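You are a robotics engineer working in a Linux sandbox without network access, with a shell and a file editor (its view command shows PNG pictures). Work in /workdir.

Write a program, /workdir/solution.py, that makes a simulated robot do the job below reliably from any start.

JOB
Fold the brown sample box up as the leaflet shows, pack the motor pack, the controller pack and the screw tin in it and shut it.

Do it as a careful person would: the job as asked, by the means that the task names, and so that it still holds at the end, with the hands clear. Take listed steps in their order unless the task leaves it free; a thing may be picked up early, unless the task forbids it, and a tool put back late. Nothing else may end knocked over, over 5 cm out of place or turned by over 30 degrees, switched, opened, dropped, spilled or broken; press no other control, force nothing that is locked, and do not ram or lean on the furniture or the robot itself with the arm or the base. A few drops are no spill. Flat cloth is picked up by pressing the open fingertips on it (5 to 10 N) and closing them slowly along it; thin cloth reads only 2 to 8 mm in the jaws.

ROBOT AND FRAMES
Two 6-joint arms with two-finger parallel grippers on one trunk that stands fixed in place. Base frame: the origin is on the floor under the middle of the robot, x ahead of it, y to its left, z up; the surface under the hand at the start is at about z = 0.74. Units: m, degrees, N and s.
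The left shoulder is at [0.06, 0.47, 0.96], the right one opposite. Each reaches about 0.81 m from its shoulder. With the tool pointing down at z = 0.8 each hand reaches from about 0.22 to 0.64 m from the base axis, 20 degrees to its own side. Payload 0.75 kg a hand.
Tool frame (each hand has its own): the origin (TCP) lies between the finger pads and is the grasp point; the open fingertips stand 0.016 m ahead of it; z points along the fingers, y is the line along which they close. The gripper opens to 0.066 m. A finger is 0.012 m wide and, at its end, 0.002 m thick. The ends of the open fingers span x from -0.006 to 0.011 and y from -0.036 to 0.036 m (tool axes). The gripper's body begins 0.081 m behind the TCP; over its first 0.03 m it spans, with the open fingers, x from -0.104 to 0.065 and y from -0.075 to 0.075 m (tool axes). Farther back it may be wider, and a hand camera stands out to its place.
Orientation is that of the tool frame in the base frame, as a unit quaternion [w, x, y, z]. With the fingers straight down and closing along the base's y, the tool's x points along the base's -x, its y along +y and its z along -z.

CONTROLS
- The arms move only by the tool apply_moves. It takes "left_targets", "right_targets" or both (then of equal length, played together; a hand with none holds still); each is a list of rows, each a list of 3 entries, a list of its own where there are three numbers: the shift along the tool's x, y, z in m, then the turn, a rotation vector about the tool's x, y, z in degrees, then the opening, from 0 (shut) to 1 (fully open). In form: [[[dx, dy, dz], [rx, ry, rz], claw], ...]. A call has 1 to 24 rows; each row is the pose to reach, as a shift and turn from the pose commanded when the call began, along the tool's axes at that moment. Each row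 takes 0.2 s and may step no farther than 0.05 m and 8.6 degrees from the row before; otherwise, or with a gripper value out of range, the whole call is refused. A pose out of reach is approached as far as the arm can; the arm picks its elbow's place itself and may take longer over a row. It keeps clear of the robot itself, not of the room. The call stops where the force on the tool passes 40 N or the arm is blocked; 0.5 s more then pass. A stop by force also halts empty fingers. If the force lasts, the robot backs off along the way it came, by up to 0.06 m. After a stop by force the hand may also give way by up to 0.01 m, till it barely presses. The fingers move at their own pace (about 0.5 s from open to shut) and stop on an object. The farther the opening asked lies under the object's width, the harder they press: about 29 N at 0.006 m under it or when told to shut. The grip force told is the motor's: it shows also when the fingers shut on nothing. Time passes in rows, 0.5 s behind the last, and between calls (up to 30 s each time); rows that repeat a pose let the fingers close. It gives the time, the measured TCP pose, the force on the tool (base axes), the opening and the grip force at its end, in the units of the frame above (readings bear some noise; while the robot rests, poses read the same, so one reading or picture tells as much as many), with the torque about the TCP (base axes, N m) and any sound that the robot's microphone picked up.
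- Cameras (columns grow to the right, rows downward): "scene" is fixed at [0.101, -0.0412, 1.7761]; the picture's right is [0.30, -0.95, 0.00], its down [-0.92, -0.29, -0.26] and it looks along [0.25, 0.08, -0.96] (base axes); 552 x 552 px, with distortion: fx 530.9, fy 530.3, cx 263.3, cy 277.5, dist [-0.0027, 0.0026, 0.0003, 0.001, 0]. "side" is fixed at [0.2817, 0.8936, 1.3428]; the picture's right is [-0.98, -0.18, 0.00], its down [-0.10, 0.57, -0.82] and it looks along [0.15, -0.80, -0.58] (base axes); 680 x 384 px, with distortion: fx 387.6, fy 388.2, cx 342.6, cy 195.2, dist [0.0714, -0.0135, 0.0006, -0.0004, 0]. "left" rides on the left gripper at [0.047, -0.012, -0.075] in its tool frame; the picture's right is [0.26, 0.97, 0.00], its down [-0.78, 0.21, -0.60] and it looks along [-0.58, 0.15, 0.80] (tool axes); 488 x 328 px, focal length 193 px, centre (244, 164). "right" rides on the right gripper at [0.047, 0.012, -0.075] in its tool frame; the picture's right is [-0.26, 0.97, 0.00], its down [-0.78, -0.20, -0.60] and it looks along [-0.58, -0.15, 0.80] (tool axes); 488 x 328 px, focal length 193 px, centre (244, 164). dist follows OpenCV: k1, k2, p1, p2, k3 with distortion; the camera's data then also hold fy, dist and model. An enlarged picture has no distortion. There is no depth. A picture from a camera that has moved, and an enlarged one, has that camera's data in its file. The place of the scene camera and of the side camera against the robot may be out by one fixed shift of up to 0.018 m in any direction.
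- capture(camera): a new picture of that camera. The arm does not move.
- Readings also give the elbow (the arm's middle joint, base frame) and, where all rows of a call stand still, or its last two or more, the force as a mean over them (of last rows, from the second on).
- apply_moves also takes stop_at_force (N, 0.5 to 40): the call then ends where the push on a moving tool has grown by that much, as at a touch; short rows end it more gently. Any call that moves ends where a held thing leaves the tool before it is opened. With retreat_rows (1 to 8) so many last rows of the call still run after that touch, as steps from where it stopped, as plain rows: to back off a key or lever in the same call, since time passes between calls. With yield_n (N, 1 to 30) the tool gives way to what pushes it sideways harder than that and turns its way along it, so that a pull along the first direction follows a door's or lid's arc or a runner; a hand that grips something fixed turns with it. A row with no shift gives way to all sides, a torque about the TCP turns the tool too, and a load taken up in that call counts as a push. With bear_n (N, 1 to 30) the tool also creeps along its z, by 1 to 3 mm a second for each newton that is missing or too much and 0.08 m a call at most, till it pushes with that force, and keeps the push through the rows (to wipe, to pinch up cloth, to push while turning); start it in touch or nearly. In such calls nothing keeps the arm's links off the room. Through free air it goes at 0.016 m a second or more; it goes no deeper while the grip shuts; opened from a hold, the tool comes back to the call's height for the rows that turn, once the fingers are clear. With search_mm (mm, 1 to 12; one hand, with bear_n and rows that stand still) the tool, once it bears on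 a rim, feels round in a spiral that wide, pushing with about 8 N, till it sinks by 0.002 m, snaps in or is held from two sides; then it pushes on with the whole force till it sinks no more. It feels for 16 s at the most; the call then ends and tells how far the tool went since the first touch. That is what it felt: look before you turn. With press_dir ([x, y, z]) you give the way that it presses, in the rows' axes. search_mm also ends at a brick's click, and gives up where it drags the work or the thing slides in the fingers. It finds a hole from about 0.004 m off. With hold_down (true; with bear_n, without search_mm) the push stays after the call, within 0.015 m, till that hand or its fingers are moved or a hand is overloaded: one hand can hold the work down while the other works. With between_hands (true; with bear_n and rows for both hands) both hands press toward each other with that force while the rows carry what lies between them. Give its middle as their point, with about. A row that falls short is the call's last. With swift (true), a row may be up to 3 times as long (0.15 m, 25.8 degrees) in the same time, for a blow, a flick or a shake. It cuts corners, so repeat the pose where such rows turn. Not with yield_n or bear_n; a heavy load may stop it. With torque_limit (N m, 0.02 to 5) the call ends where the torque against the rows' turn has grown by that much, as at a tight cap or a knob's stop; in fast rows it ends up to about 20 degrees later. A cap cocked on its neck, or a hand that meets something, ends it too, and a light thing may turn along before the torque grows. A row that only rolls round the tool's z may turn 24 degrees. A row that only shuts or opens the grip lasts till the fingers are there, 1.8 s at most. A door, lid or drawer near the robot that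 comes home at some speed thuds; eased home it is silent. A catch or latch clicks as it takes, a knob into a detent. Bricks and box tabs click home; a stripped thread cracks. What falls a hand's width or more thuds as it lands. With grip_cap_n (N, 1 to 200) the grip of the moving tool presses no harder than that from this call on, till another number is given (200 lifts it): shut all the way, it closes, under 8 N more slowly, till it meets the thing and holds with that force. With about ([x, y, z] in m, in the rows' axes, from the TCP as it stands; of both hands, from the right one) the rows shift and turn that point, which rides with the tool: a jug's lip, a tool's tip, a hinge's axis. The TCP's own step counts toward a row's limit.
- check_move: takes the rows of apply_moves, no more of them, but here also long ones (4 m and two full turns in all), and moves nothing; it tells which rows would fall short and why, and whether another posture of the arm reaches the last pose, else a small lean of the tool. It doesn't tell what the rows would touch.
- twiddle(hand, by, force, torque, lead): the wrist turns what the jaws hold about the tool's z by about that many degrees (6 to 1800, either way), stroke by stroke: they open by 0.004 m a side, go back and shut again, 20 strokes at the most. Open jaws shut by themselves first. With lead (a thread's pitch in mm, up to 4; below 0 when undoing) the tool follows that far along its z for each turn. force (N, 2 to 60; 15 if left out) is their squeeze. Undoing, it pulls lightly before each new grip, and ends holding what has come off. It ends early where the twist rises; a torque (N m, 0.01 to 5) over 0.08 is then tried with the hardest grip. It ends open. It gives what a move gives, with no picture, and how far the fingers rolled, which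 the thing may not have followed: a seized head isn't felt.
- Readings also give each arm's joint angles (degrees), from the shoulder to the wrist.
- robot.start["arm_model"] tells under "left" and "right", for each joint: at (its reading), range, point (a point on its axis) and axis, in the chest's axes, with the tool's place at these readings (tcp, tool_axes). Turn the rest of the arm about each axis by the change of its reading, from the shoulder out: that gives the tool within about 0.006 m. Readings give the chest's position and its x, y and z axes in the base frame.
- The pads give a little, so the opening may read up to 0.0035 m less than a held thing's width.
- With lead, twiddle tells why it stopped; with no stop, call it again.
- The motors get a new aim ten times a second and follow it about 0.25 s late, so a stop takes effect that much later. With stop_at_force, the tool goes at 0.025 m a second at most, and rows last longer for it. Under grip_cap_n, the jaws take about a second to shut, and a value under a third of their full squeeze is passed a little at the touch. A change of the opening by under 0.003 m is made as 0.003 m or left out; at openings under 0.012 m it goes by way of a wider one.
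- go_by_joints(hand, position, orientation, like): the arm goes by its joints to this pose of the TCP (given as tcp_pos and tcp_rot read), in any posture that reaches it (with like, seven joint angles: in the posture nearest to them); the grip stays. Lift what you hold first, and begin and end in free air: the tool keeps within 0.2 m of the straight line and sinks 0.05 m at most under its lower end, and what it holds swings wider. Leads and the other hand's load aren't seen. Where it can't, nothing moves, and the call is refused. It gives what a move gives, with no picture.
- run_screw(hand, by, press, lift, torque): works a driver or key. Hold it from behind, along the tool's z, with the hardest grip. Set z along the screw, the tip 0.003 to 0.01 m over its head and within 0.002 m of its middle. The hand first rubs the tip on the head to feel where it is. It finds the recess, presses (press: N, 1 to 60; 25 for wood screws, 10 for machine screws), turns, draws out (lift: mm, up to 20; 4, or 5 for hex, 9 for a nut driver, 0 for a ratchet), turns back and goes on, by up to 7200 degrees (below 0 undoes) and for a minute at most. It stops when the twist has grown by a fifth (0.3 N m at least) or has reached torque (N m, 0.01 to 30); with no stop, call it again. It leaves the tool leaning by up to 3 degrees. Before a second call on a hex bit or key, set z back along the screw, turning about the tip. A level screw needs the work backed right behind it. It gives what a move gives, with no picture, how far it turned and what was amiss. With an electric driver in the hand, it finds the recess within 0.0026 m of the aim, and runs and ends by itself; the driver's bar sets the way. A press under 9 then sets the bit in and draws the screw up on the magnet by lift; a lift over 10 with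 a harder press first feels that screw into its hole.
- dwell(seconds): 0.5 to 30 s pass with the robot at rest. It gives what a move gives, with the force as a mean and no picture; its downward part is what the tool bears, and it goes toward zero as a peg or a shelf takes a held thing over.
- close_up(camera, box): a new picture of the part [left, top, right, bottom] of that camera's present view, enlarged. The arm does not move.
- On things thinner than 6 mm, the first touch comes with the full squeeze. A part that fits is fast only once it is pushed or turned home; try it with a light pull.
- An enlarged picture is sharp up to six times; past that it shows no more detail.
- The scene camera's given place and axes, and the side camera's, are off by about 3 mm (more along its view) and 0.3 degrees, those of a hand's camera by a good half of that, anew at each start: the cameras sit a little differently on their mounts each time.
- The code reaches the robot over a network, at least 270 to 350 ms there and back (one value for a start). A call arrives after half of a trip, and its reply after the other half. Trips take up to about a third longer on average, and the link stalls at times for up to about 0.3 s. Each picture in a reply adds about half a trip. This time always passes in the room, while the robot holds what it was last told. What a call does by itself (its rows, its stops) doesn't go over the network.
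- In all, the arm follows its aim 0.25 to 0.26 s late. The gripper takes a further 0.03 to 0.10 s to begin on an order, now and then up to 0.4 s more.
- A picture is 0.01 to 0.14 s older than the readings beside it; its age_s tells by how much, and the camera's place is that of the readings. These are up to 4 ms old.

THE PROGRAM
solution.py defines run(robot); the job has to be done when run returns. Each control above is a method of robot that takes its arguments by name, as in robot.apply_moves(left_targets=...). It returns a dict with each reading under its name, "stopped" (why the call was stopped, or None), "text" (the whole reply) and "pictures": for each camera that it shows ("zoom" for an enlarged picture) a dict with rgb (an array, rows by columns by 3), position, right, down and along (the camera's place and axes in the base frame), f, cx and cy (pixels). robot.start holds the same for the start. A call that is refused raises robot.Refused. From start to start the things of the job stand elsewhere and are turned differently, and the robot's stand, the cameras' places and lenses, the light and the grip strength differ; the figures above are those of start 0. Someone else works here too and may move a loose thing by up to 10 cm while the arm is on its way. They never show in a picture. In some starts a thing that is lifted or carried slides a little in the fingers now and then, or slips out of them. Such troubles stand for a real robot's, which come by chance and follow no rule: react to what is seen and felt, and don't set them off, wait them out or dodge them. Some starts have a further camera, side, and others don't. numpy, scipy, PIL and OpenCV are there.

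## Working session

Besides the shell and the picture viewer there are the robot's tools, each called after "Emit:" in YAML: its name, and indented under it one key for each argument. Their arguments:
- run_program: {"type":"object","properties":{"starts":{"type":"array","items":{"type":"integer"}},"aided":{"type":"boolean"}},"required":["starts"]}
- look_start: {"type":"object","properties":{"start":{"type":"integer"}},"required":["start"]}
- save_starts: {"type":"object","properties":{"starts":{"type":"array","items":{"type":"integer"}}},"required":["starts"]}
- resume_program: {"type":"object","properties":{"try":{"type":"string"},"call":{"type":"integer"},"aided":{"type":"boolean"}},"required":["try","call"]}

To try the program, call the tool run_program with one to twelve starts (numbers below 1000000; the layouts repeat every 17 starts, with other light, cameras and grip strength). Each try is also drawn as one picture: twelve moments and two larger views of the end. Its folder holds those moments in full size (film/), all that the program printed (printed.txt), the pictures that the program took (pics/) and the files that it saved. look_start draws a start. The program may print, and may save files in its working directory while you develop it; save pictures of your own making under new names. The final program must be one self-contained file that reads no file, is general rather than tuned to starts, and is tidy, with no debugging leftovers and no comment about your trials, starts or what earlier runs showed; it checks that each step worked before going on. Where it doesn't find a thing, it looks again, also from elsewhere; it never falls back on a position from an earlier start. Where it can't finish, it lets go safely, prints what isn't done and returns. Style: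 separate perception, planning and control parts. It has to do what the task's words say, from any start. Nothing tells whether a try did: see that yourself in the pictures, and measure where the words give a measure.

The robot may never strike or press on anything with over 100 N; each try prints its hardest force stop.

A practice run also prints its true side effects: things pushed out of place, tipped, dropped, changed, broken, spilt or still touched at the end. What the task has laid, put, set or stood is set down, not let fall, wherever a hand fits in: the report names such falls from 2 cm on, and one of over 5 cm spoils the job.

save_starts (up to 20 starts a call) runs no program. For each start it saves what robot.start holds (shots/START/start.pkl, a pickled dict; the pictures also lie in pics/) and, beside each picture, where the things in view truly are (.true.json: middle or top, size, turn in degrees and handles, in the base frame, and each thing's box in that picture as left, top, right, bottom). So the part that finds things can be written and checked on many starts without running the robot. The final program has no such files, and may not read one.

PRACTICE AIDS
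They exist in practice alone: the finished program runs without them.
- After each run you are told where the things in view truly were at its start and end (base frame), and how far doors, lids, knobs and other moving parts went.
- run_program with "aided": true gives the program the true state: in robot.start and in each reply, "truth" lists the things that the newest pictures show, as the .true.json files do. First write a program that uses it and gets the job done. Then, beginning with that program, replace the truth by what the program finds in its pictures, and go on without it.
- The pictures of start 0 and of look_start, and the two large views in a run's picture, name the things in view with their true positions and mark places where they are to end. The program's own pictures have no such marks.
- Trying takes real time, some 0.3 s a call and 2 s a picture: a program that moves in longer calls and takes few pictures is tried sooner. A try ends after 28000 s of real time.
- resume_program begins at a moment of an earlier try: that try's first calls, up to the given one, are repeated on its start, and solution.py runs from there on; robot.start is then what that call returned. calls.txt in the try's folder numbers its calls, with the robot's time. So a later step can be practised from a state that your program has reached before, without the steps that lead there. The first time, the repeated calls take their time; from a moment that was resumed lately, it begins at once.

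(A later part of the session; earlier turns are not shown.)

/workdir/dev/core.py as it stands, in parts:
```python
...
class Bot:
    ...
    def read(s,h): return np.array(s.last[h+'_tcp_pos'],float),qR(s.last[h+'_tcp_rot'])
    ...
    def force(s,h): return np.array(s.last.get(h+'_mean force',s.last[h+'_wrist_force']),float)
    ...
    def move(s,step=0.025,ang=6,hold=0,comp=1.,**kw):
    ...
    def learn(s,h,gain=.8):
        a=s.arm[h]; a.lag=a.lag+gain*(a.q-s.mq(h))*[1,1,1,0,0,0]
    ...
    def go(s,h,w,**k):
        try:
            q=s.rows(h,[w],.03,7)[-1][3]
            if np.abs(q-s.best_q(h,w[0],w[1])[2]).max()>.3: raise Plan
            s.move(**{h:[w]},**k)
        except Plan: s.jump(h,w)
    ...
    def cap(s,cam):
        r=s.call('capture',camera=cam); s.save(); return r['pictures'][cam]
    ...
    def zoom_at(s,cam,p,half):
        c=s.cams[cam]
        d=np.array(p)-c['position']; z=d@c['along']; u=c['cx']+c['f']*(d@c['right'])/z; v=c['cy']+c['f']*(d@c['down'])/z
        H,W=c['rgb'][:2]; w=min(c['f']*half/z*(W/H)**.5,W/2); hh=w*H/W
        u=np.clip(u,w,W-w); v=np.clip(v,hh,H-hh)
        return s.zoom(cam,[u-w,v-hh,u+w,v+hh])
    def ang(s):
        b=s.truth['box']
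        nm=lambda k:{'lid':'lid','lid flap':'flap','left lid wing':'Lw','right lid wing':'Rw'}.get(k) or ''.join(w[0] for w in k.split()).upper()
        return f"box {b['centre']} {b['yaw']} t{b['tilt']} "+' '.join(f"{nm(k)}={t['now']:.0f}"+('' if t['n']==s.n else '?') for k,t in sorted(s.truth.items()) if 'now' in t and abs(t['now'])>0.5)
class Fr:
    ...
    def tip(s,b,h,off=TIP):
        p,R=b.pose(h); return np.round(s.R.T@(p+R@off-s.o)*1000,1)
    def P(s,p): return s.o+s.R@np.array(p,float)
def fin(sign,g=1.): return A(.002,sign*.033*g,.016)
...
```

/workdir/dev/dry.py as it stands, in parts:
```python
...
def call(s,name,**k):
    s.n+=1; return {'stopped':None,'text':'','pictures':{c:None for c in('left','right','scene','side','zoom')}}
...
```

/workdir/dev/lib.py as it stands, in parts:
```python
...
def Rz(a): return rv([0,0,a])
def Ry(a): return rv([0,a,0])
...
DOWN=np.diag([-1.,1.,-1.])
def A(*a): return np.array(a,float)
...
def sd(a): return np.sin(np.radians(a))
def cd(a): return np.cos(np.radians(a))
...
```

```bash
cd /workdir; cat solution.py; cat dev/outline.py; cat dev/vis.py; cat dev/mont.py; cat dev/dry.py; cat tools_truth.py
```

```text
import sys; sys.path.insert(0,'/workdir/dev')
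from core import *
def run(robot):
    b=Bot(robot,('008_start0',31)); F=b.mem['F']; h='left'; Y=.02
    R=lambda phi:Ry(-phi)@DOWN@Rz(90)
    sg=1 if R(0)[0,1]>0 else -1
    def w(xa,z,phi,op,g=None,f=0):
        return F.w([xa,Y,z],R(phi),op/.066 if g is None else g,A(.002,-sg*(op/2+.001),.016),F=[0,0,-f])
    def st(t):
        op=b.last[h+'_opening']; print(b.n,t,'A',F.tip(b,h,A(.002,-sg*(op/2+.001),.016)),'B',F.tip(b,h,A(.002,sg*op/2,.016)),op,b.last[h+'_grasp_force'],b.force(h),b.ang())
    b.arm[h].off=fin(-sg)
    xa=.078
    b.go(h,w(xa,.1,-3,.066)); b.move(left=[w(xa,.012,-3,.066)]); b.learn(h)
    b.move(left=[w(xa,.003,-3,.066),w(xa,.003,-3,.066,f=10)],step=.003,hold=2); st('down')
    b.move(left=[w(xa,.003,-3,.062,0,f=10)],hold=6,grip_cap_n=6); st('shut')
    op=b.last[h+'_opening']
    for a,c in((-3,5),(5,15),(15,30),(30,45)):
        b.move(left=[w(xa,.003,c,op,0,f=10)],ang=1); st(c); op=b.last[h+'_opening']
    b.zoom_at('side',F.P([0.1,0,0.02]),.12); b.cap('left')
    b.move(left=[w(xa,.003,45,.066,1,f=10)],hold=3); st('open')
    b.move(left=[w(xa,.003,10,.066,1,f=10)],ang=3); st('back')
    b.call('dwell',seconds=10); st('10s')
import numpy as np, cv2
from scipy.spatial.transform import Rotation as Rot
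from scipy.optimize import least_squares
from vis import proj
H=[(0,-.179),(.033,-.179),(.035,-.1823),(.066,-.1823),(.068,-.179),(.0863,-.179),(.089,-.1263),(.093,-.1263),(.0943,-.1263),(.0943,-.133),(.129,-.133),(.139,-.1132),(.139,-.0735),(.1408,-.0735),(.1408,.0735),(.139,.0735),(.139,.1095),(.129,.129),(.0945,.129),(.0945,.133),(.103,.139),(.111,.148),(.120,.161),(.128,.1765),(.128,.246),(.0875,.262),(.0875,.2684),(.082,.2684),(.071,.309),(0,.309)]
OUT=np.array(H[1:-1]+[(-x,y) for x,y in H[-2:0:-1]])
def samples(poly,step=.004,minlen=.009):
    P=[];N=[]
    for a,b in zip(poly,np.roll(poly,-1,0)):
        L=np.linalg.norm(b-a)
        if L<minlen: continue
        n=max(1,int((L-.004)/step)); t=(b-a)/L
        for s in np.linspace(.003,L-.003,n): P.append(a+t*s); N.append((t[1],-t[0]))
    return np.array(P),np.array(N)
SP,SN=samples(OUT)
def card(rgb):
    f=cv2.GaussianBlur(rgb.astype(np.float32),(0,0),.7); s=f.sum(2)+20
    return (f[...,0]-f[...,2])/s, s/3
def moved(c,x):
    d=dict(c); R=Rot.from_rotvec(x[3:]).as_matrix()
    d['position']=c['position']+x[:3]
    for k in('right','down','along'): d[k]=R@c[k]
    return d
def samp(im,uv): 
    uv=(uv-.5).astype(np.float32); return cv2.remap(im,uv[...,0],uv[...,1],cv2.INTER_LINEAR,borderValue=0)
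def edges(c,P,N,reach,K,V):
    ok=((P-c['position'])@c['along'])>.04
    uv=proj(c,P); T=np.cross(N,[0,0,1]); t=proj(c,P+T*.001)-uv; t/=np.linalg.norm(t,axis=1)[:,None]
    n=np.stack([-t[:,1],t[:,0]],1); n*=np.sign(((proj(c,P+N*.001)-uv)*n).sum(1))[:,None]
    h,w=K.shape; ok&=(uv[:,0]>4)&(uv[:,0]<w-4)&(uv[:,1]>4)&(uv[:,1]<h-4)
    s=np.arange(-reach-3,reach+3.01,.5); G=uv[:,None]+s[None,:,None]*n[:,None]
    k=samp(K,G); v=samp(V,G)
    d=k[:,:-4]-k[:,4:]; d=d[:,4:-4]; s=s[6:-6]
    vv=np.minimum(v[:,:-12],v[:,12:]); d=np.where((vv>55)&(k[:,:-12]>.09)&(k[:,12:]<.09),d,0)
    i=np.clip(d.argmax(1),1,d.shape[1]-2); r=np.arange(len(i)); a,b,e=d[r,i-1],d[r,i],d[r,i+1]
    off=s[i]+.5*np.clip(.5*(a-e)/np.minimum(a-2*b+e,-1e-6),-1,1)
    ok&=b>.04
    return ok,uv+n*off[:,None],n
def fit_cam(c,o,Rb):
    K,V=card(c['rgb']); x=np.zeros(6)
    N=np.c_[SN,np.zeros(len(SN))]@Rb.T; P=o+np.c_[SP,np.zeros(len(SP))]@Rb.T
    P[:,2]=np.where(((c['position']-P)*N).sum(1)>0,.7405,.743)
    for reach in(22,14,8,4,3,2):
        ok,m,n=edges(moved(c,x),P,N,reach,K,V)
        if ok.sum()<12: return None
        f=lambda x:np.r_[((proj(moved(c,x),P[ok])-m[ok])*n[ok]).sum(1),x[:3]/.02*reach/4,x[3:]/.1*reach/4]
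        r=least_squares(f,x,loss='cauchy',f_scale=reach/5,x_scale=[.01]*3+[.05]*3); x=r.x
    res=r.fun[:-6]; C=np.linalg.inv(r.jac.T@r.jac)*.3**2
    return x,C,ok.sum(),np.median(np.abs(res)),P,m[ok],(P[ok],m[ok],n[ok])
import numpy as np, cv2, json
from PIL import Image
def load(f):
    c=json.load(open(f[:-4]+'.json')); c={k:(np.array(v) if isinstance(v,list) else v) for k,v in c.items()}
    c['rgb']=np.array(Image.open(f).convert('RGB')); return c
def proj(c,P):
    d=np.asarray(P,float)-c['position']; z=d@c['along']; x=(d@c['right'])/z; y=(d@c['down'])/z
    if 'dist' in c:
        k1,k2,p1,p2,k3=c['dist']; r=x*x+y*y; g=1+r*(k1+r*(k2+r*k3))
        x,y=x*g+2*p1*x*y+p2*(r+2*x*x),y*g+p1*(r+2*y*y)+2*p2*x*y
    return np.stack([c['cx']+c['f']*x,c['cy']+c.get('fy',c['f'])*y],-1)
def rect(c,o,ex,ey,xr,yr,res):
    xs=np.arange(xr[0],xr[1],res); ys=np.arange(yr[1],yr[0],-res)
    P=o+xs[None,:,None]*ex+ys[:,None,None]*ey
    uv=proj(c,P).astype(np.float32)-0.5
    return cv2.remap(c['rgb'],uv[...,0],uv[...,1],cv2.INTER_CUBIC)
import sys,glob
from PIL import Image, ImageDraw
def mont(fs,out,cols=4,w=480):
    ims=[Image.open(f).convert('RGB') for f in fs]
    ims=[im.resize((w,int(im.height*w/im.width)),Image.LANCZOS) for im in ims]
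    rows=[ims[i:i+cols] for i in range(0,len(ims),cols)]
    H=sum(max(i.height for i in r) for r in rows)
    W=Image.new('RGB',(w*min(cols,len(ims)),H)); y=0;k=0
    for r in rows:
        for j,im in enumerate(r):
            W.paste(im,(j*w,y)); ImageDraw.Draw(W).text((j*w+3,y+3),fs[k].split('/')[-1][:-4],fill=(255,0,0)); k+=1
        y+=max(i.height for i in r)
    W.save(out)
if __name__=='__main__':
    run=sys.argv[1]
    d=sorted(glob.glob('/workdir/runs/*'))[-1] if run=='-' else glob.glob(f'/workdir/runs/{run}*')[0]
    sel=sys.argv[2] if len(sys.argv)>2 else ':'
    fs=[f for f in sorted(glob.glob(d+'/pics/*.png')) if not f.split('/')[-1].startswith('000')]
    if ':' in sel: fs=eval('fs[%s]'%sel)
    else: fs=[fs[int(i)] for i in sel.split(',')]
    print(d,len(fs))
    mont(fs,'/workdir/v/m.png',int(sys.argv[3]) if len(sys.argv)>3 else 4,int(sys.argv[4]) if len(sys.argv)>4 else 400)
# dry run: checks reach of a scripted experiment without the simulator
import sys,os,pickle,runpy,io,contextlib; sys.path.insert(0,'/workdir/dev')
import core; from core import *
class Fake:
    def __init__(s,i): 
        s.start=pickle.load(open(f'/workdir/shots/{i}/start.pkl','rb'))
        import json; s.start['truth']=json.load(open(f'/workdir/shots/{i}/pics/000_scene.true.json'))['things']
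def call(s,name,**k):
    s.n+=1; return {'stopped':None,'text':'','pictures':{c:None for c in('left','right','scene','side','zoom')}}
Bot.call=call; Bot.save=lambda s:None
Bot.read=lambda s,h:s.arm[h].K.fk(s.arm[h].q)[:2]; Bot.joints=lambda s,h:s.arm[h].q
core.calibrate=lambda b,F,v:F
os.makedirs('/tmp/dry',exist_ok=True); os.chdir('/tmp/dry')
out=io.StringIO()
try:
    with contextlib.redirect_stdout(sys.stdout if '-v' in sys.argv else out): runpy.run_path('/workdir/solution.py')['run'](Fake(int(sys.argv[1]) if len(sys.argv)>1 else 0))
    print('dry ok')
except Exception as e:
    import traceback; tb=traceback.extract_tb(e.__traceback__); print([(t.filename.split('/')[-1],t.lineno) for t in tb[3:]],repr(e)); print(out.getvalue()[-300:])
import json,glob,pickle,numpy as np
def truth(i):
    T={}
    for f in glob.glob(f'shots/{i}/pics/*.true.json'):
        for t in json.load(open(f))['things']: T[t['name']]=t
    return T
if __name__=='__main__':
    for i in range(17):
        T=truth(i); s=pickle.load(open(f'shots/{i}/start.pkl','rb'))
        b=T['brown sample box']
        print(i,b['centre'],b['size'],b['yaw'],'|',*[ (n[:5],T[n]['centre'][:2],T[n]['size'],T[n]['yaw']) if n in T else None for n in('motor pack','controller pack','screw tin')], 'side' in s['pictures'], s['pictures']['scene']['position'], round(s['pictures']['scene']['f']), s['arm_model']['left']['point'][1], s['chest position'])
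    T=truth(4)
    for i in (4,2):
      T=truth(i)
      b=T['brown sample box']; c=np.array(b['centre']); y=np.radians(b['yaw'])
      R=np.array([[np.cos(y),-np.sin(y),0],[np.sin(y),np.cos(y),0],[0,0,1]])
      for n,t in T.items():
        if 'pivot' in t:
            print(n[17:],np.round((np.array(t['centre'])-c)@R,4),'piv',np.round((np.array(t['pivot'])-c)@R,4),'ax',np.round(np.array(t['axis'])@R,2),'h',[np.round((np.array(h)-c)@R,4) for h in t.get('handles',[])],t['shut_open'])
        else: print(t)
```

View /workdir/start0/pics/000_scene.png

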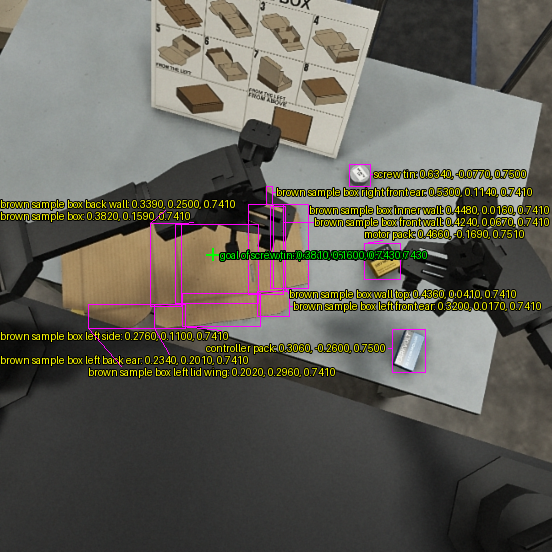

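View /workdir/start0/pics/000_side.png

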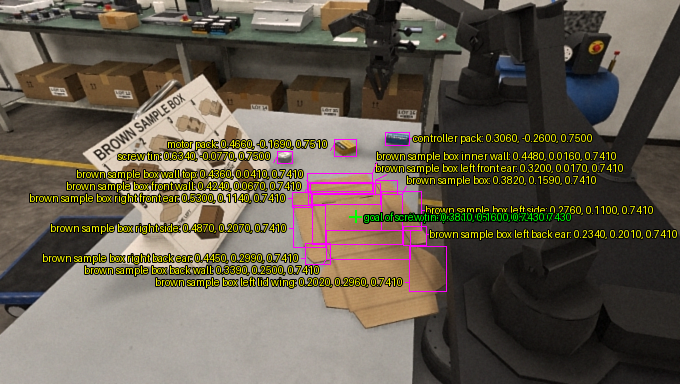

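```bash
cd /workdir; ls v pics | head -80; python3 tools_truth.py; cat runs/013_start0/printed.txt
```

```text
pics:

v:
leaf.png
m.png
scenes0.png
scenes12.png
scenes6.png
0 [0.382, 0.159, 0.741] [0.183, 0.153, 0.003] 25.0 | ('motor', [0.466, -0.169], [0.052, 0.052, 0.022], -46.0) ('contr', [0.306, -0.26], [0.072, 0.038, 0.02], -6.0) ('screw', [0.634, -0.077], [0.042, 0.042, 0.02], 50.0) True [ 0.101  -0.0412  1.7761] 531 [0.06, 0.47, 0.0] [0.0, -0.0001, 0.9601]
1 [0.325, 0.171, 0.741] [0.183, 0.153, 0.003] 3.0 | ('motor', [0.288, -0.169], [0.052, 0.052, 0.022], 172.0) ('contr', [0.613, -0.116], [0.072, 0.038, 0.02], 64.0) ('screw', [0.54, 0.054], [0.042, 0.042, 0.02], -127.0) True [0.1929 0.052  1.7871] 499 [0.06, 0.47, 0.0] [-0.0001, -0.0, 0.9599]
2 [0.424, 0.049, 0.741] [0.183, 0.153, 0.003] -10.0 | ('motor', [0.551, -0.141], [0.052, 0.052, 0.022], -167.0) ('contr', [0.385, -0.208], [0.072, 0.038, 0.02], -7.0) ('screw', [0.229, -0.073], [0.042, 0.042, 0.02], -1.0) True [0.041  0.0353 1.7652] 583 [0.06, 0.47, 0.0] [0.0001, -0.0001, 0.96]
3 [0.449, 0.189, 0.741] [0.183, 0.153, 0.003] 6.0 | ('motor', [0.276, -0.166], [0.052, 0.052, 0.022], -103.0) ('contr', [0.523, -0.097], [0.072, 0.038, 0.02], 30.0) ('screw', [0.368, -0.153], [0.042, 0.042, 0.02], -34.0) True [0.1974 0.4299 1.7196] 485 [0.06, 0.47, 0.0] [0.0001, -0.0001, 0.9598]
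4 [0.37, 0.271, 0.741] [0.183, 0.153, 0.003] 29.0 | ('motor', [0.489, -0.022], [0.052, 0.052, 0.022], -13.0) ('contr', [0.274, -0.028], [0.072, 0.038, 0.02], -138.0) ('screw', [0.519, 0.089], [0.042, 0.042, 0.02], -34.0) True [0.226  0.0112 1.7294] 686 [0.06, 0.47, 0.0] [0.0002, -0.0, 0.96]
5 [0.353, 0.166, 0.741] [0.183, 0.153, 0.003] -17.0 | ('motor', [0.37, -0.113], [0.052, 0.052, 0.022], 161.0) ('contr', [0.258, -0.218], [0.072, 0.038, 0.02], -52.0) ('screw', [0.476, -0.113], [0.042, 0.042, 0.02], -93.0) True [-0.0998  0.054   2.0299] 768 [0.06, 0.47, 0.0] [-0.0002, -0.0001, 0.9601]
6 [0.338, 0.165, 0.741] [0.183, 0.153, 0.003] -9.0 | ('motor', [0.486, -0.167], [0.052, 0.052, 0.022], -137.0) ('contr', [0.268, -0.088], [0.072, 0.038, 0.02], -41.0) ('screw', [0.357, -0.111], [0.042, 0.042, 0.02], -11.0) True [0.1409 0.2166 1.7235] 571 [0.06, 0.47, 0.0] [-0.0, 0.0001, 0.9599]
7 [0.392, 0.152, 0.741] [0.183, 0.153, 0.003] -21.0 | ('motor', [0.365, -0.085], [0.052, 0.052, 0.022], -7.0) ('contr', [0.314, -0.202], [0.072, 0.038, 0.02], -84.0) ('screw', [0.468, -0.184], [0.042, 0.042, 0.02], 43.0) True [0.0776 0.1667 1.6843] 580 [0.06, 0.47, 0.0] [-0.0, -0.0001, 0.96]
8 [0.352, 0.165, 0.741] [0.183, 0.153, 0.003] 9.0 | ('motor', [0.347, -0.057], [0.052, 0.052, 0.022], -176.0) ('contr', [0.206, -0.045], [0.072, 0.038, 0.02], -88.0) ('screw', [0.555, -0.002], [0.042, 0.042, 0.02], -38.0) True [0.0424 0.1534 1.6613] 644 [0.06, 0.47, 0.0] [0.0, -0.0, 0.96]
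9 [0.343, 0.16, 0.741] [0.183, 0.153, 0.003] 4.0 | ('motor', [0.355, -0.247], [0.052, 0.052, 0.022], -122.0) ('contr', [0.528, -0.241], [0.072, 0.038, 0.02], -77.0) ('screw', [0.385, -0.089], [0.042, 0.042, 0.02], -9.0) True [-0.0722  0.0917  2.0794] 768 [0.06, 0.47, 0.0] [-0.0001, -0.0001, 0.9602]
10 [0.49, 0.165, 0.741] [0.183, 0.153, 0.003] 12.0 | ('motor', [0.483, -0.186], [0.052, 0.052, 0.022], 162.0) ('contr', [0.409, -0.09], [0.072, 0.038, 0.02], -135.0) ('screw', [0.613, -0.121], [0.042, 0.042, 0.02], 119.0) True [ 0.1454 -0.1824  2.0363] 768 [0.06, 0.47, 0.0] [0.0, 0.0, 0.9601]
11 [0.338, 0.142, 0.741] [0.183, 0.153, 0.003] -15.0 | ('motor', [0.405, -0.126], [0.052, 0.052, 0.022], 13.0) ('contr', [0.542, 0.067], [0.072, 0.038, 0.02], -169.0) ('screw', [0.23, -0.119], [0.042, 0.042, 0.02], -78.0) True [-0.0956  0.0161  2.0848] 768 [0.06, 0.47, 0.0] [-0.0, 0.0001, 0.9601]
12 [0.333, 0.198, 0.741] [0.183, 0.153, 0.003] -20.0 | ('motor', [0.552, 0.064], [0.052, 0.052, 0.022], -83.0) ('contr', [0.503, -0.061], [0.072, 0.038, 0.02], 15.0) ('screw', [0.42, -0.074], [0.042, 0.042, 0.02], -99.0) True [0.6685 0.1968 1.6806] 548 [0.06, 0.47, 0.0] [-0.0001, -0.0001, 0.9599]
13 [0.352, 0.188, 0.741] [0.183, 0.153, 0.003] 18.0 | ('motor', [0.505, -0.209], [0.052, 0.052, 0.022], 108.0) ('contr', [0.497, -0.108], [0.072, 0.038, 0.02], -16.0) ('screw', [0.532, -0.011], [0.042, 0.042, 0.02], 3.0) True [ 0.1392 -0.0998  1.9886] 677 [0.06, 0.47, 0.0] [0.0001, 0.0, 0.9599]
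14 [0.365, 0.207, 0.741] [0.183, 0.153, 0.003] -7.0 | ('motor', [0.312, -0.144], [0.052, 0.052, 0.022], -65.0) ('contr', [0.229, -0.003], [0.072, 0.038, 0.02], 15.0) ('screw', [0.4, -0.082], [0.042, 0.042, 0.02], -4.0) True [0.289  0.284  2.0853] 768 [0.06, 0.47, 0.0] [-0.0, -0.0001, 0.96]
15 [0.349, 0.119, 0.741] [0.183, 0.153, 0.003] -23.0 | ('motor', [0.581, -0.173], [0.052, 0.052, 0.022], -161.0) ('contr', [0.461, -0.292], [0.072, 0.038, 0.02], 41.0) ('screw', [0.278, -0.151], [0.042, 0.042, 0.02], 115.0) True [0.3748 0.1787 1.7862] 481 [0.06, 0.47, 0.0] [-0.0001, -0.0001, 0.96]
16 [0.294, 0.227, 0.741] [0.183, 0.153, 0.003] 1.0 | ('motor', [0.399, -0.054], [0.052, 0.052, 0.022], -66.0) ('contr', [0.314, -0.182], [0.072, 0.038, 0.02], 31.0) ('screw', [0.489, -0.088], [0.042, 0.042, 0.02], 66.0) True [0.1032 0.3193 1.7359] 616 [0.06, 0.47, 0.0] [-0.0003, -0.0001, 0.9602]
{'name': 'brown sample box', 'centre': [0.37, 0.271, 0.741], 'size': [0.183, 0.153, 0.003], 'yaw': 29.0, 'tilt': 0, 'foot_top_z': [0.74, 0.743], 'box': [178, 0, 283, 98]}
{'name': 'motor pack', 'centre': [0.489, -0.022, 0.751], 'size': [0.052, 0.052, 0.022], 'yaw': -13.0, 'tilt': 0, 'foot_top_z': [0.74, 0.762], 'box': [38, 26, 81, 73]}
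{'name': 'brown sample box inside', 'top': [0.369, 0.273, 0.743], 'size': [0.156, 0.116], 'yaw': 29.0}
{'name': 'controller pack', 'centre': [0.274, -0.028, 0.75], 'size': [0.072, 0.038, 0.02], 'yaw': -138.0, 'tilt': 0, 'foot_top_z': [0.74, 0.76]}
{'name': 'screw tin', 'centre': [0.519, 0.089, 0.75], 'size': [0.042, 0.042, 0.02], 'yaw': -34.0, 'tilt': 0, 'foot_top_z': [0.74, 0.76], 'box': [110, 75, 137, 99]}
left front ear [-0.1163 -0.1025  0.    ] piv [-0.1168 -0.0725  0.    ] ax [-1.    0.01  0.  ] h [array([-0.1069, -0.1248,  0.    ])] [90.0, 0.0]
inner wall [-0.0008 -0.1562  0.    ] piv [-0.0003 -0.1325  0.    ] ax [-1.    0.01  0.  ] h [array([-0.0006, -0.1723,  0.    ])] [90.0, 0.0]
right side [ 0.1164 -0.0005  0.    ] piv [ 0.0913 -0.0003  0.    ] ax [-0.01 -1.    0.  ] h [] [90.0, 0.0]
back wall [0.0003 0.1016 0.    ] piv [0.0001 0.0765 0.    ] ax [ 1.   -0.01  0.  ] h [] [90.0, 0.0]
right back ear [0.1162 0.1003 0.    ] piv [0.1173 0.0733 0.    ] ax [ 1.   -0.01  0.  ] h [array([0.1122, 0.1219, 0.    ])] [90.0, 0.0]
wall top [-0.0006 -0.1289  0.    ] piv [ 0.     -0.1258  0.    ] ax [-1.    0.01  0.  ] h [] [90.0, 0.0]
front wall [-0.0003 -0.1016  0.    ] piv [-0.0001 -0.0765  0.    ] ax [-1.    0.01  0.  ] h [] [90.0, 0.0]
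right front ear [ 0.1156 -0.1029  0.    ] piv [ 0.1168 -0.0739  0.    ] ax [-1.    0.01  0.  ] h [array([ 0.111 , -0.1256,  0.    ])] [90.0, 0.0]
left side [-0.1164  0.0005  0.    ] piv [-0.0913  0.0003  0.    ] ax [0.01 1.   0.  ] h [] [90.0, 0.0]
lid [0.0008 0.1974 0.    ] piv [0.0009 0.1253 0.    ] ax [ 1.   -0.01  0.  ] h [] [90.0, 0.0]
left back ear [-0.1152  0.1016  0.    ] piv [-0.1168  0.0739  0.    ] ax [ 1.   -0.01  0.  ] h [array([-0.1058,  0.1227,  0.    ])] [90.0, 0.0]
{'name': 'brown sample box', 'centre': [0.424, 0.049, 0.741], 'size': [0.183, 0.153, 0.003], 'yaw': -10.0, 'tilt': 0, 'foot_top_z': [0.74, 0.743], 'box': [153, 23, 264, 156]}
{'name': 'motor pack', 'centre': [0.551, -0.141, 0.751], 'size': [0.052, 0.052, 0.022], 'yaw': -167.0, 'tilt': 0, 'foot_top_z': [0.74, 0.762]}
{'name': 'brown sample box inside', 'top': [0.424, 0.05, 0.743], 'size': [0.156, 0.116], 'yaw': -10.0}
{'name': 'controller pack', 'centre': [0.385, -0.208, 0.75], 'size': [0.072, 0.038, 0.02], 'yaw': -7.0, 'tilt': 0, 'foot_top_z': [0.74, 0.76], 'box': [0, 0, 48, 65]}
{'name': 'screw tin', 'centre': [0.229, -0.073, 0.75], 'size': [0.042, 0.042, 0.02], 'yaw': -1.0, 'tilt': 0, 'foot_top_z': [0.74, 0.76]}
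left side [-0.1156 -0.0011  0.    ] piv [-0.0912 -0.0009  0.    ] ax [-0.  1.  0.] h [] [90.0, 0.0]
left back ear [-0.1162  0.1003  0.    ] piv [-0.1172  0.0717  0.    ] ax [1. 0. 0.] h [array([-0.1067,  0.1213,  0.    ])] [90.0, 0.0]
back wall [-0.0006  0.1014  0.    ] piv [-0.0002  0.0761  0.    ] ax [1. 0. 0.] h [] [90.0, 0.0]
left front ear [-0.1148 -0.1035  0.    ] piv [-0.1159 -0.0742  0.    ] ax [-1. -0.  0.] h [array([-0.1057, -0.1263,  0.    ])] [90.0, 0.0]
left lid wing [-0.1063  0.1996  0.    ] piv [-0.0885  0.1966  0.    ] ax [-0.  1.  0.] h [array([-0.1215,  0.2111,  0.    ])] [90.0, 0.0]
front wall [ 0.0006 -0.1014  0.    ] piv [ 0.0004 -0.0771  0.    ] ax [-1. -0.  0.] h [] [90.0, 0.0]
lid [-0.0012  0.1968  0.    ] piv [-0.0009  0.1258  0.    ] ax [1. 0. 0.] h [] [90.0, 0.0]
wall top [ 0.0006 -0.1299  0.    ] piv [ 0.0009 -0.1258  0.    ] ax [-1. -0.  0.] h [] [90.0, 0.0]
right side [0.1167 0.0003 0.    ] piv [ 0.0914 -0.0001  0.    ] ax [ 0. -1.  0.] h [] [90.0, 0.0]
inner wall [ 0.0013 -0.1572  0.    ] piv [ 0.0011 -0.1328  0.    ] ax [-1. -0.  0.] h [array([ 0.001 , -0.1725,  0.    ])] [90.0, 0.0]
right back ear [0.1151 0.1015 0.    ] piv [0.116  0.0733 0.    ] ax [1. 0. 0.] h [array([0.1115, 0.1222, 0.    ])] [90.0, 0.0]
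34 down A [77.8 19.7  3.8] B [144.6  19.4   0.5] 0.0659 0.1 [-1.69  0.48 15.74] box [0.382, 0.159, 0.741] 25.0 t0 
35 shut A [81.6 21.   3.4] B [139.6  21.2   0.8] 0.057 5.2 [ 5.53 -1.92  5.56] box [0.381, 0.159, 0.741] 25.0 t0 
36 5 A [81.9 22.7  3.3] B [136.7  23.2   8.1] 0.054 4.9 [ 6.2 -2.   5.4] box [0.379, 0.158, 0.741] 26.0 t0 RS=8
37 15 A [87.9 24.   3.5] B [111.   23.9   9.4] 0.0229 0.1 [ 2.1 -2.   1.7] box [0.383, 0.16, 0.741] 26.0 t0 
38 30 A [89.3 28.2  2.8] B [90.2 28.2  3.3] 0.0 8.3 [1.  0.2 8.7] box [0.376, 0.159, 0.741] 25.0 t0 
39 45 A [89.5 28.7  2.8] B [90.2 28.7  3.5] 0.0 8.3 [ 4.6  1.2 12.8] box [0.376, 0.159, 0.741] 25.0 t0 
42 open A [84.5 26.7  3.1] B [130.8  27.1  49.2] 0.0644 0.0 [-0.38  2.9   8.26] box [0.374, 0.157, 0.741] 25.0 t0 
43 back A [83.6 25.3  2.8] B [148.3  25.7  14.5] 0.0648 0.0 [-1.7  2.5 13.4] box [0.373, 0.156, 0.741] 25.0 t0 
44 10s A [83.5 24.1  2.9] B [148.6  24.6  14.5] 0.0651 0.0 [-0.6   1.61 13.25] box [0.373, 0.156, 0.741] 25.0 t0 
```

View /workdir/v/leaf.png

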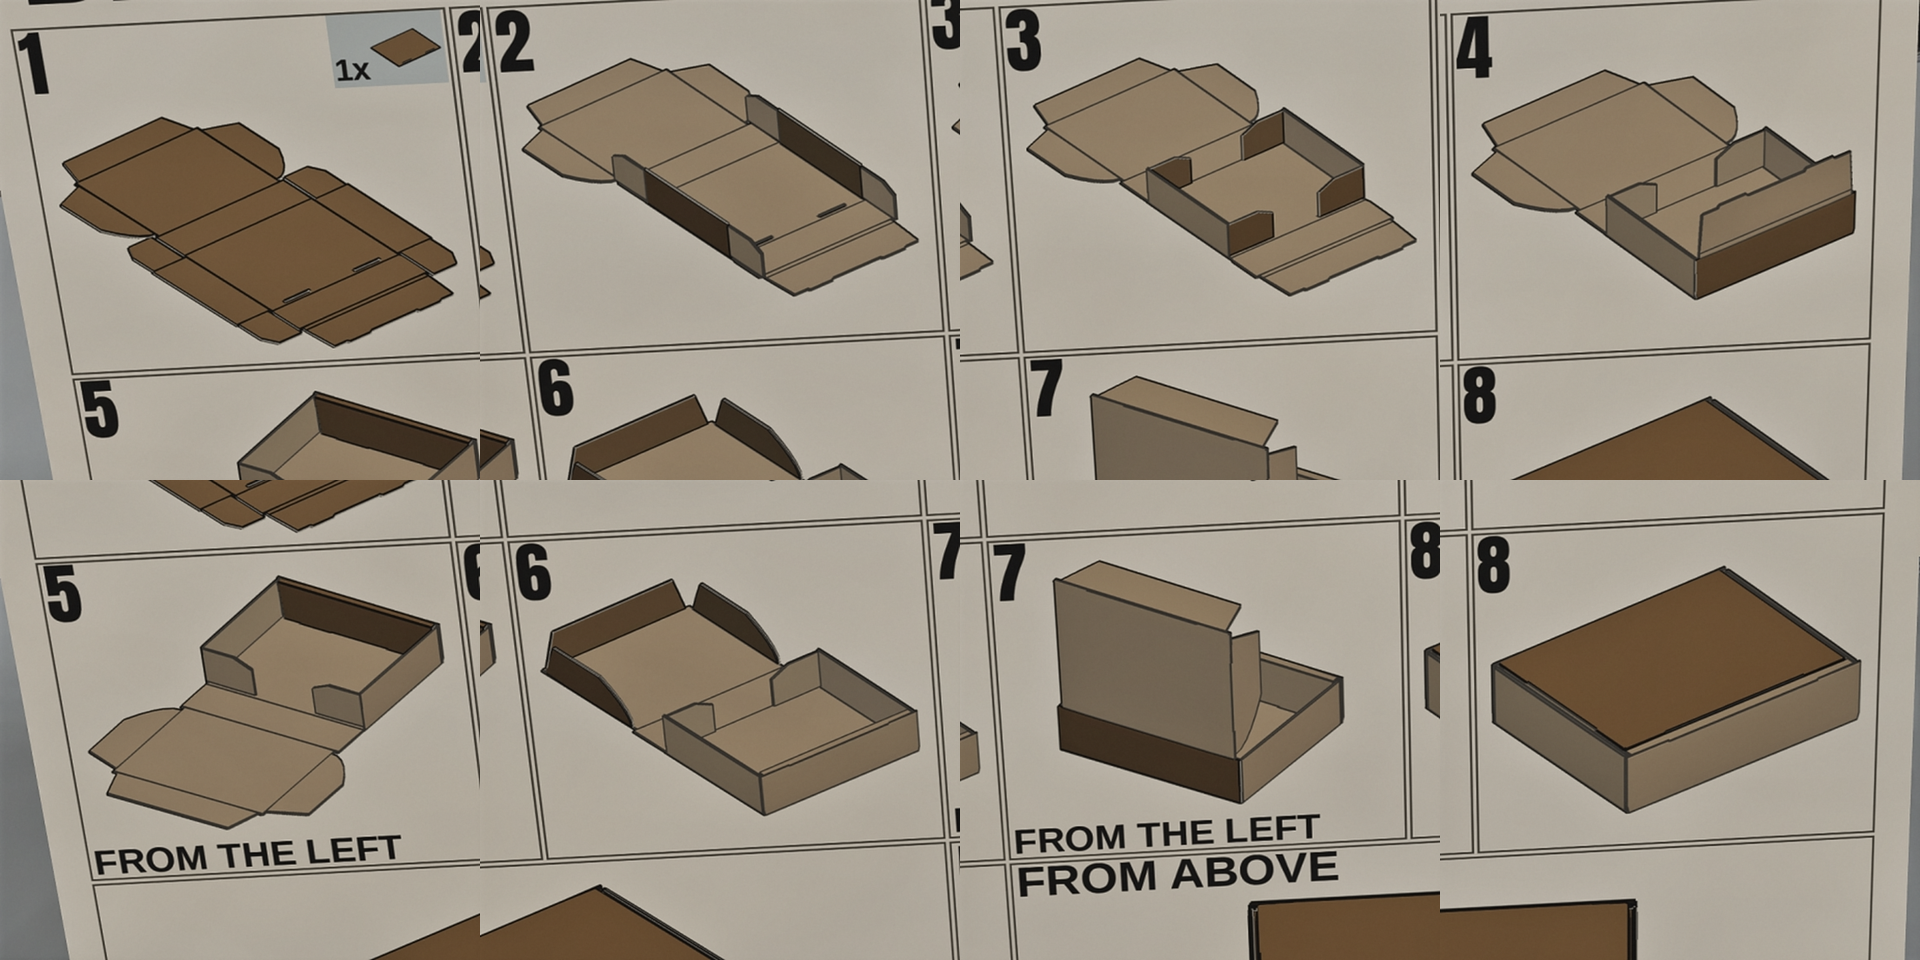

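```bash
cd /workdir; cat > solution.py <<'E'
import sys; sys.path.insert(0,'/workdir/dev')
from core import *
def run(robot):
    b=Bot(robot,('008_start0',31)); F=b.mem['F']; h='left'; Y=.02
    R=lambda phi:Ry(-phi)@DOWN@Rz(90)
    sg=1 if R(0)[0,1]>0 else -1
    def w(xa,z,phi,op,g=None,f=0):
        return F.w([xa,Y,z],R(phi),op/.066 if g is None else g/.066,A(.002,-sg*(op/2+.001),.016),F=[0,0,-f])
    def st(t):
        op=b.last[h+'_opening']; print(b.n,t,'A',F.tip(b,h,A(.002,-sg*(op/2+.001),.016)),'B',F.tip(b,h,A(.002,sg*op/2,.016)),op,b.last[h+'_grasp_force'],b.force(h),b.ang())
    b.arm[h].off=fin(-sg)
    xa=.078; f=18
    b.go(h,w(xa,.1,-3,.066)); b.move(left=[w(xa,.012,-3,.066)]); b.learn(h)
    b.move(left=[w(xa,.003,-3,.066),w(xa,.003,-3,.066,f=f)],step=.003,hold=2); st('down')
    b.move(left=[w(xa,.003,-3,.061,.059,f=f)],hold=4,grip_cap_n=5); st('shut')
    a=.0905-xa; L=.0493
    for th0,th1 in((0,6),(6,14),(14,28),(28,42),(42,56)):
        wp=[]
        for th in np.linspace(th0,th1,8)[1:]:
            x,z=a+L*cd(th),L*sd(th)-.003; d=np.hypot(x,z); wp.append(w(xa,.003,np.degrees(np.arctan2(z,x)),d-.001,d-.004,f=f))
        b.move(left=wp,ang=1); st(th1)
    b.zoom_at('side',F.P([0.1,0,0.02]),.12); b.cap('left')
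    b.move(left=[w(xa,.003,44,.066,f=10)],hold=3); st('open')
    b.move(left=[w(xa-.005,.05,44,.066,f=0)],step=.01); st('back')
    b.call('dwell',seconds=10); st('10s')
E
python3 dev/dry.py 0
```

```text
dry ok
```

Emit:
resume_program:
  try: "008_start0"
  call: 31
  aided: true

```text
start 0: the program ran to its end; ended at 103 s after 14 calls; force stops 0; side effects: none; picture: runs/014_start0/film.png
truly, at the start (base frame, m): brown sample box middle [0.382, 0.159, 0.741], turned 25.0 degrees; motor pack middle [0.466, -0.169, 0.751], turned -46.0 degrees; brown sample box inside top [0.381, 0.16, 0.743], turned 25.0 degrees; controller pack middle [0.306, -0.26, 0.75], turned -6.0 degrees; screw tin middle [0.634, -0.077, 0.75], turned 50.0 degrees; brown sample box left front ear middle [0.32, 0.017, 0.741], turned to -0.0 degrees (shut 90.0, open 0.0); brown sample box left side middle [0.276, 0.11, 0.741], turned to 0.0 degrees (shut 90.0, open 0.0); brown sample box front wall middle [0.424, 0.067, 0.741], turned to -0.0 degrees (shut 90.0, open 0.0); brown sample box wall top middle [0.436, 0.041, 0.741], turned to -0.0 degrees (shut 90.0, open 0.0); brown sample box inner wall middle [0.448, 0.016, 0.741], turned to -0.0 degrees (shut 90.0, open 0.0); brown sample box left back ear middle [0.234, 0.201, 0.741], turned to 0.0 degrees (shut 90.0, open 0.0); brown sample box back wall middle [0.339, 0.25, 0.741], turned to -0.0 degrees (shut 90.0, open 0.0); brown sample box right front ear middle [0.53, 0.114, 0.741], turned to -0.0 degrees (shut 90.0, open 0.0); brown sample box right side middle [0.487, 0.207, 0.741], turned to 0.0 degrees (shut 90.0, open 0.0); brown sample box right back ear middle [0.445, 0.299, 0.741], turned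 to 0.0 degrees (shut 90.0, open 0.0); brown sample box left lid wing middle [0.202, 0.296, 0.741], turned to 0.0 degrees (shut 90.0, open 0.0)
truly, at the end (base frame, m): brown sample box middle [0.38, 0.161, 0.742], turned 25.0 degrees; motor pack middle [0.466, -0.169, 0.751], turned -46.0 degrees; brown sample box inside top [0.379, 0.162, 0.743], turned 25.0 degrees; controller pack middle [0.306, -0.26, 0.75], turned -6.0 degrees; screw tin middle [0.634, -0.077, 0.75], turned 50.0 degrees; brown sample box right side middle [0.485, 0.21, 0.742], turned to 0.3 degrees (shut 90.0, open 0.0); brown sample box right back ear middle [0.441, 0.301, 0.742], turned to 0.0 degrees (shut 90.0, open 0.0); brown sample box back wall middle [0.336, 0.252, 0.742], turned to -0.0 degrees (shut 90.0, open 0.0); brown sample box right front ear middle [0.529, 0.118, 0.742], turned to 0.0 degrees (shut 90.0, open 0.0); brown sample box front wall middle [0.423, 0.069, 0.742], turned to 0.0 degrees (shut 90.0, open 0.0); brown sample box wall top middle [0.435, 0.044, 0.742], turned to -0.0 degrees (shut 90.0, open 0.0); brown sample box right lid wing middle [0.389, 0.387, 0.742], turned to 0.0 degrees (shut 90.0, open 0.0); brown sample box inner wall middle [0.447, 0.019, 0.742], turned to -0.0 degrees (shut 90.0, open 0.0); brown sample box lid middle [0.295, 0.339, 0.741], turned to 0.0 degrees (shut 90.0, open 0.0); brown sample box left side middle [0.275, 0.111, 0.742], turned to 0.0 degrees (shut 90.0, open 0.0); brown sample box left back ear middle [0.232, 0.202, 0.742], turned to 0.0 degrees (shut 90.0, open 0.0)
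truly, parts that move: brown sample box left front ear turns from 90 (shut) to 0 (open) degrees: -0 at the start, -0 to -0 on the way, -0 at the end; brown sample box left side turns from 90 (shut) to 0 (open) degrees: 0 at the start, 0 to 0 on the way, 0 at the end; brown sample box front wall turns from 90 (shut) to 0 (open) degrees: -0 at the start, -0 to -0 on the way, 0 at the end; brown sample box wall top turns from 90 (shut) to 0 (open) degrees: -0 at the start, -0 to -0 on the way, -0 at the end; brown sample box inner wall turns from 90 (shut) to 0 (open) degrees: -0 at the start, -0 to -0 on the way, -0 at the end; brown sample box left back ear turns from 90 (shut) to 0 (open) degrees: 0 at the start, 0 to 0 on the way, 0 at the end; brown sample box back wall turns from 90 (shut) to 0 (open) degrees: -0 at the start, -0 to -0 on the way, -0 at the end; brown sample box right front ear turns from 90 (shut) to 0 (open) degrees: -0 at the start, -0 to -0 on the way, 0 at the end
34 down A [78.  20.1  3.2] B [144.4  19.6   0.3] 0.0655 0.1 [ 1.44 -0.78 26.26] box [0.382, 0.159, 0.741] 25.0 t0 
35 shut A [78.8 20.4  3.4] B [141.1  20.6   0.8] 0.0614 7.0 [ 6.87 -3.03 12.98] box [0.383, 0.159, 0.741] 25.0 t0 
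36 6 A [78.5 20.6  3.4] B [140.9  20.9   5.7] 0.0614 6.5 [ 6.3 -4.  13.8] box [0.382, 0.159, 0.741] 25.0 t0 RS=6
37 14 A [78.1 21.   3.5] B [139.5  21.4  12.7] 0.0611 4.3 [ 7.9 -4.8 12.7] box [0.382, 0.159, 0.741] 25.0 t0 RS=14
38 28 A [78.2 21.6  3.2] B [130.4  21.7  21.6] 0.0544 0.1 [ 4.7 -4.9 12.6] box [0.382, 0.16, 0.741] 25.0 t0 
39 42 A [78.2 22.1  3.2] B [124.9  22.2  31.5] 0.0536 0.1 [ 2.7 -1.5 19. ] box [0.382, 0.16, 0.741] 25.0 t0 
40 56 A [78.1 22.7  3. ] B [116.9  22.3  39.9] 0.0525 0.0 [-0.7 -0.4 24.7] box [0.382, 0.16, 0.741] 25.0 t0 
43 open A [77.9 22.5  3.5] B [125.   22.   48.9] 0.0644 0.0 [-1.47  0.71  8.21] box [0.382, 0.16, 0.741] 25.0 t0 
44 back A [73.9 22.9 48.4] B [121.9  22.8  94.4] 0.0655 0.0 [ 2.4 -0.8 -2.6] box [0.38, 0.161, 0.742] 25.0 t0 
45 10s A [73.6 22.7 49.6] B [121.6  22.6  95.7] 0.0655 0.1 [ 1.7  -1.54 -2.29] box [0.38, 0.161, 0.742] 25.0 t0
```

```bash
cd /workdir; python3 - <<'E'
s=open('solution.py').read()
s=s.replace("f=18","f=22").replace("w(xa,.003,-3,.061,.059,f=f)],hold=4,grip_cap_n=5","w(xa,.003,-3,.061,.056,f=f)],hold=4,grip_cap_n=10").replace("d-.001,d-.004","d-.000,d-.007")
s=s.replace("((0,6),(6,14),(14,28),(28,42),(42,56))","((0,6),(6,14),(14,20),(20,28),(28,35),(35,42),(42,49),(49,56))")
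open('solution.py','w').write(s)
E
python3 dev/dry.py 0
```

```text
dry ok
```

Emit:
resume_program:
  try: "008_start0"
  call: 31
  aided: true

```text
start 0: the program ran to its end; ended at 107 s after 17 calls; force stops 0; side effects: none; picture: runs/015_start0/film.png
truly, at the start (base frame, m): brown sample box middle [0.382, 0.159, 0.741], turned 25.0 degrees; motor pack middle [0.466, -0.169, 0.751], turned -46.0 degrees; brown sample box inside top [0.381, 0.16, 0.743], turned 25.0 degrees; controller pack middle [0.306, -0.26, 0.75], turned -6.0 degrees; screw tin middle [0.634, -0.077, 0.75], turned 50.0 degrees; brown sample box left front ear middle [0.32, 0.017, 0.741], turned to -0.0 degrees (shut 90.0, open 0.0); brown sample box left side middle [0.276, 0.11, 0.741], turned to 0.0 degrees (shut 90.0, open 0.0); brown sample box front wall middle [0.424, 0.067, 0.741], turned to -0.0 degrees (shut 90.0, open 0.0); brown sample box wall top middle [0.436, 0.041, 0.741], turned to -0.0 degrees (shut 90.0, open 0.0); brown sample box inner wall middle [0.448, 0.016, 0.741], turned to -0.0 degrees (shut 90.0, open 0.0); brown sample box left back ear middle [0.234, 0.201, 0.741], turned to 0.0 degrees (shut 90.0, open 0.0); brown sample box back wall middle [0.339, 0.25, 0.741], turned to -0.0 degrees (shut 90.0, open 0.0); brown sample box right front ear middle [0.53, 0.114, 0.741], turned to -0.0 degrees (shut 90.0, open 0.0); brown sample box right side middle [0.487, 0.207, 0.741], turned to 0.0 degrees (shut 90.0, open 0.0); brown sample box right back ear middle [0.445, 0.299, 0.741], turned to 0.0 degrees (shut 90.0, open 0.0); brown sample box left lid wing middle [0.202, 0.296, 0.741], turned to 0.0 degrees (shut 90.0, open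 0.0)
truly, at the end (base frame, m): brown sample box middle [0.379, 0.161, 0.742], turned 26.0 degrees; motor pack middle [0.466, -0.169, 0.751], turned -46.0 degrees; brown sample box inside top [0.379, 0.162, 0.743], turned 26.0 degrees; controller pack middle [0.306, -0.26, 0.75], turned -6.0 degrees; screw tin middle [0.634, -0.077, 0.75], turned 50.0 degrees; brown sample box right side middle [0.484, 0.211, 0.742], turned to 2.1 degrees (shut 90.0, open 0.0); brown sample box right back ear middle [0.441, 0.301, 0.742], turned to 0.0 degrees (shut 90.0, open 0.0); brown sample box back wall middle [0.336, 0.252, 0.742], turned to -0.0 degrees (shut 90.0, open 0.0); brown sample box right front ear middle [0.528, 0.118, 0.742], turned to 0.0 degrees (shut 90.0, open 0.0); brown sample box front wall middle [0.423, 0.069, 0.742], turned to 0.0 degrees (shut 90.0, open 0.0); brown sample box wall top middle [0.435, 0.044, 0.742], turned to -0.0 degrees (shut 90.0, open 0.0); brown sample box right lid wing middle [0.388, 0.387, 0.742], turned to 0.0 degrees (shut 90.0, open 0.0); brown sample box inner wall middle [0.447, 0.019, 0.742], turned to -0.0 degrees (shut 90.0, open 0.0); brown sample box lid middle [0.294, 0.339, 0.742], turned to 0.0 degrees (shut 90.0, open 0.0); brown sample box left side middle [0.275, 0.11, 0.742], turned to 0.0 degrees (shut 90.0, open 0.0); brown sample box left back ear middle [0.231, 0.201, 0.742], turned to 0.0 degrees (shut 90.0, open 0.0)
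truly, parts that move: brown sample box left front ear turns from 90 (shut) to 0 (open) degrees: -0 at the start, -0 to -0 on the way, -0 at the end; brown sample box left side turns from 90 (shut) to 0 (open) degrees: 0 at the start, 0 to 0 on the way, 0 at the end; brown sample box front wall turns from 90 (shut) to 0 (open) degrees: -0 at the start, -0 to -0 on the way, 0 at the end; brown sample box wall top turns from 90 (shut) to 0 (open) degrees: -0 at the start, -0 to -0 on the way, -0 at the end; brown sample box inner wall turns from 90 (shut) to 0 (open) degrees: -0 at the start, -0 to -0 on the way, -0 at the end; brown sample box left back ear turns from 90 (shut) to 0 (open) degrees: 0 at the start, 0 to 0 on the way, 0 at the end; brown sample box back wall turns from 90 (shut) to 0 (open) degrees: -0 at the start, -0 to -0 on the way, -0 at the end; brown sample box right front ear turns from 90 (shut) to 0 (open) degrees: -0 at the start, -0 to -0 on the way, 0 at the end
34 down A [78.2 20.   3.3] B [144.7  19.5   0.4] 0.0655 0.1 [ 1.84 -0.21 30.03] box [0.382, 0.159, 0.741] 25.0 t0 
35 shut A [78.5 20.3  3.5] B [140.8  20.4   0.7] 0.0614 8.4 [ 7.5  -3.41 16.06] box [0.382, 0.159, 0.741] 25.0 t0 
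36 6 A [78.4 20.7  3.3] B [140.5  20.7   5.5] 0.0611 8.4 [ 7.4 -3.9 15.2] box [0.382, 0.159, 0.741] 25.0 t0 RS=6
37 14 A [78.3 20.9  3.3] B [139.3  21.2  12.5] 0.0607 8.9 [ 7.9 -4.  15.2] box [0.382, 0.159, 0.741] 25.0 t0 RS=14
38 20 A [78.1 22.3  3.2] B [130.6  22.1  15.5] 0.0529 0.1 [ 3.5 -3.8 17. ] box [0.381, 0.159, 0.741] 25.0 t0 RS=2
39 28 A [77.9 22.6  3.1] B [128.3  22.5  20.9] 0.0525 0.0 [ 5.5 -4.2 15. ] box [0.381, 0.159, 0.741] 25.0 t0 RS=2
40 35 A [77.8 22.7  3.3] B [125.9  22.7  26. ] 0.0522 0.1 [ 5.3 -3.9 16.5] box [0.381, 0.159, 0.741] 25.0 t0 RS=2
41 42 A [78.  23.1  3.2] B [122.9  23.   30.3] 0.0514 0.1 [ 2.3 -3.6 22.3] box [0.381, 0.159, 0.741] 25.0 t0 RS=2
42 49 A [78.  23.1  3.2] B [119.5  22.6  34.7] 0.0511 0.0 [ 2.9 -1.  24.1] box [0.381, 0.159, 0.741] 25.0 t0 RS=2
43 56 A [78.4 23.6  3.4] B [112.7  22.9  35.3] 0.0459 0.1 [ 0.7 -1.3 23.7] box [0.381, 0.16, 0.741] 25.0 t0 RS=2
46 open A [78.2 23.4  3.4] B [125.8  23.1  49.3] 0.0651 0.1 [-0.23 -1.22  7.27] box [0.381, 0.16, 0.741] 25.0 t0 RS=2
47 back A [72.1 20.9 50.8] B [120.3  20.9  97.2] 0.0659 0.1 [ 2.7 -1.9 -2.6] box [0.379, 0.161, 0.742] 26.0 t0 RS=2
48 10s A [71.2 21.4 51.5] B [119.3  21.3  98. ] 0.0659 0.0 [ 2.36 -2.27 -2.25] box [0.379, 0.161, 0.742] 26.0 t0 RS=2
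```

```bash
cd /workdir; python3 - <<'E'
s=open('solution.py').read()
s=s.replace("w(xa,.003,-3,.061,.056,f=f)],hold=4,grip_cap_n=10","w(xa,.003,-3,.061,0,f=f)],hold=6,grip_cap_n=8").replace("d-.000,d-.007","d,0")
s=s.replace("((0,6),(6,14),(14,20),(20,28),(28,35),(35,42),(42,49),(49,56))","((0,6),(6,12),(12,15),(15,17),(17,20),(20,28),(28,35),(35,42),(42,49),(49,56))")
s=s.replace("b.move(left=wp,ang=1); st(th1)","b.move(left=wp,ang=1); st(th1)\n        if th1 in(12,15): b.zoom_at('side',F.P([0.14,Y,0.01]),.05); b.cap('left')")
open('solution.py','w').write(s)
E
python3 dev/dry.py 0
```

```text
dry ok
```

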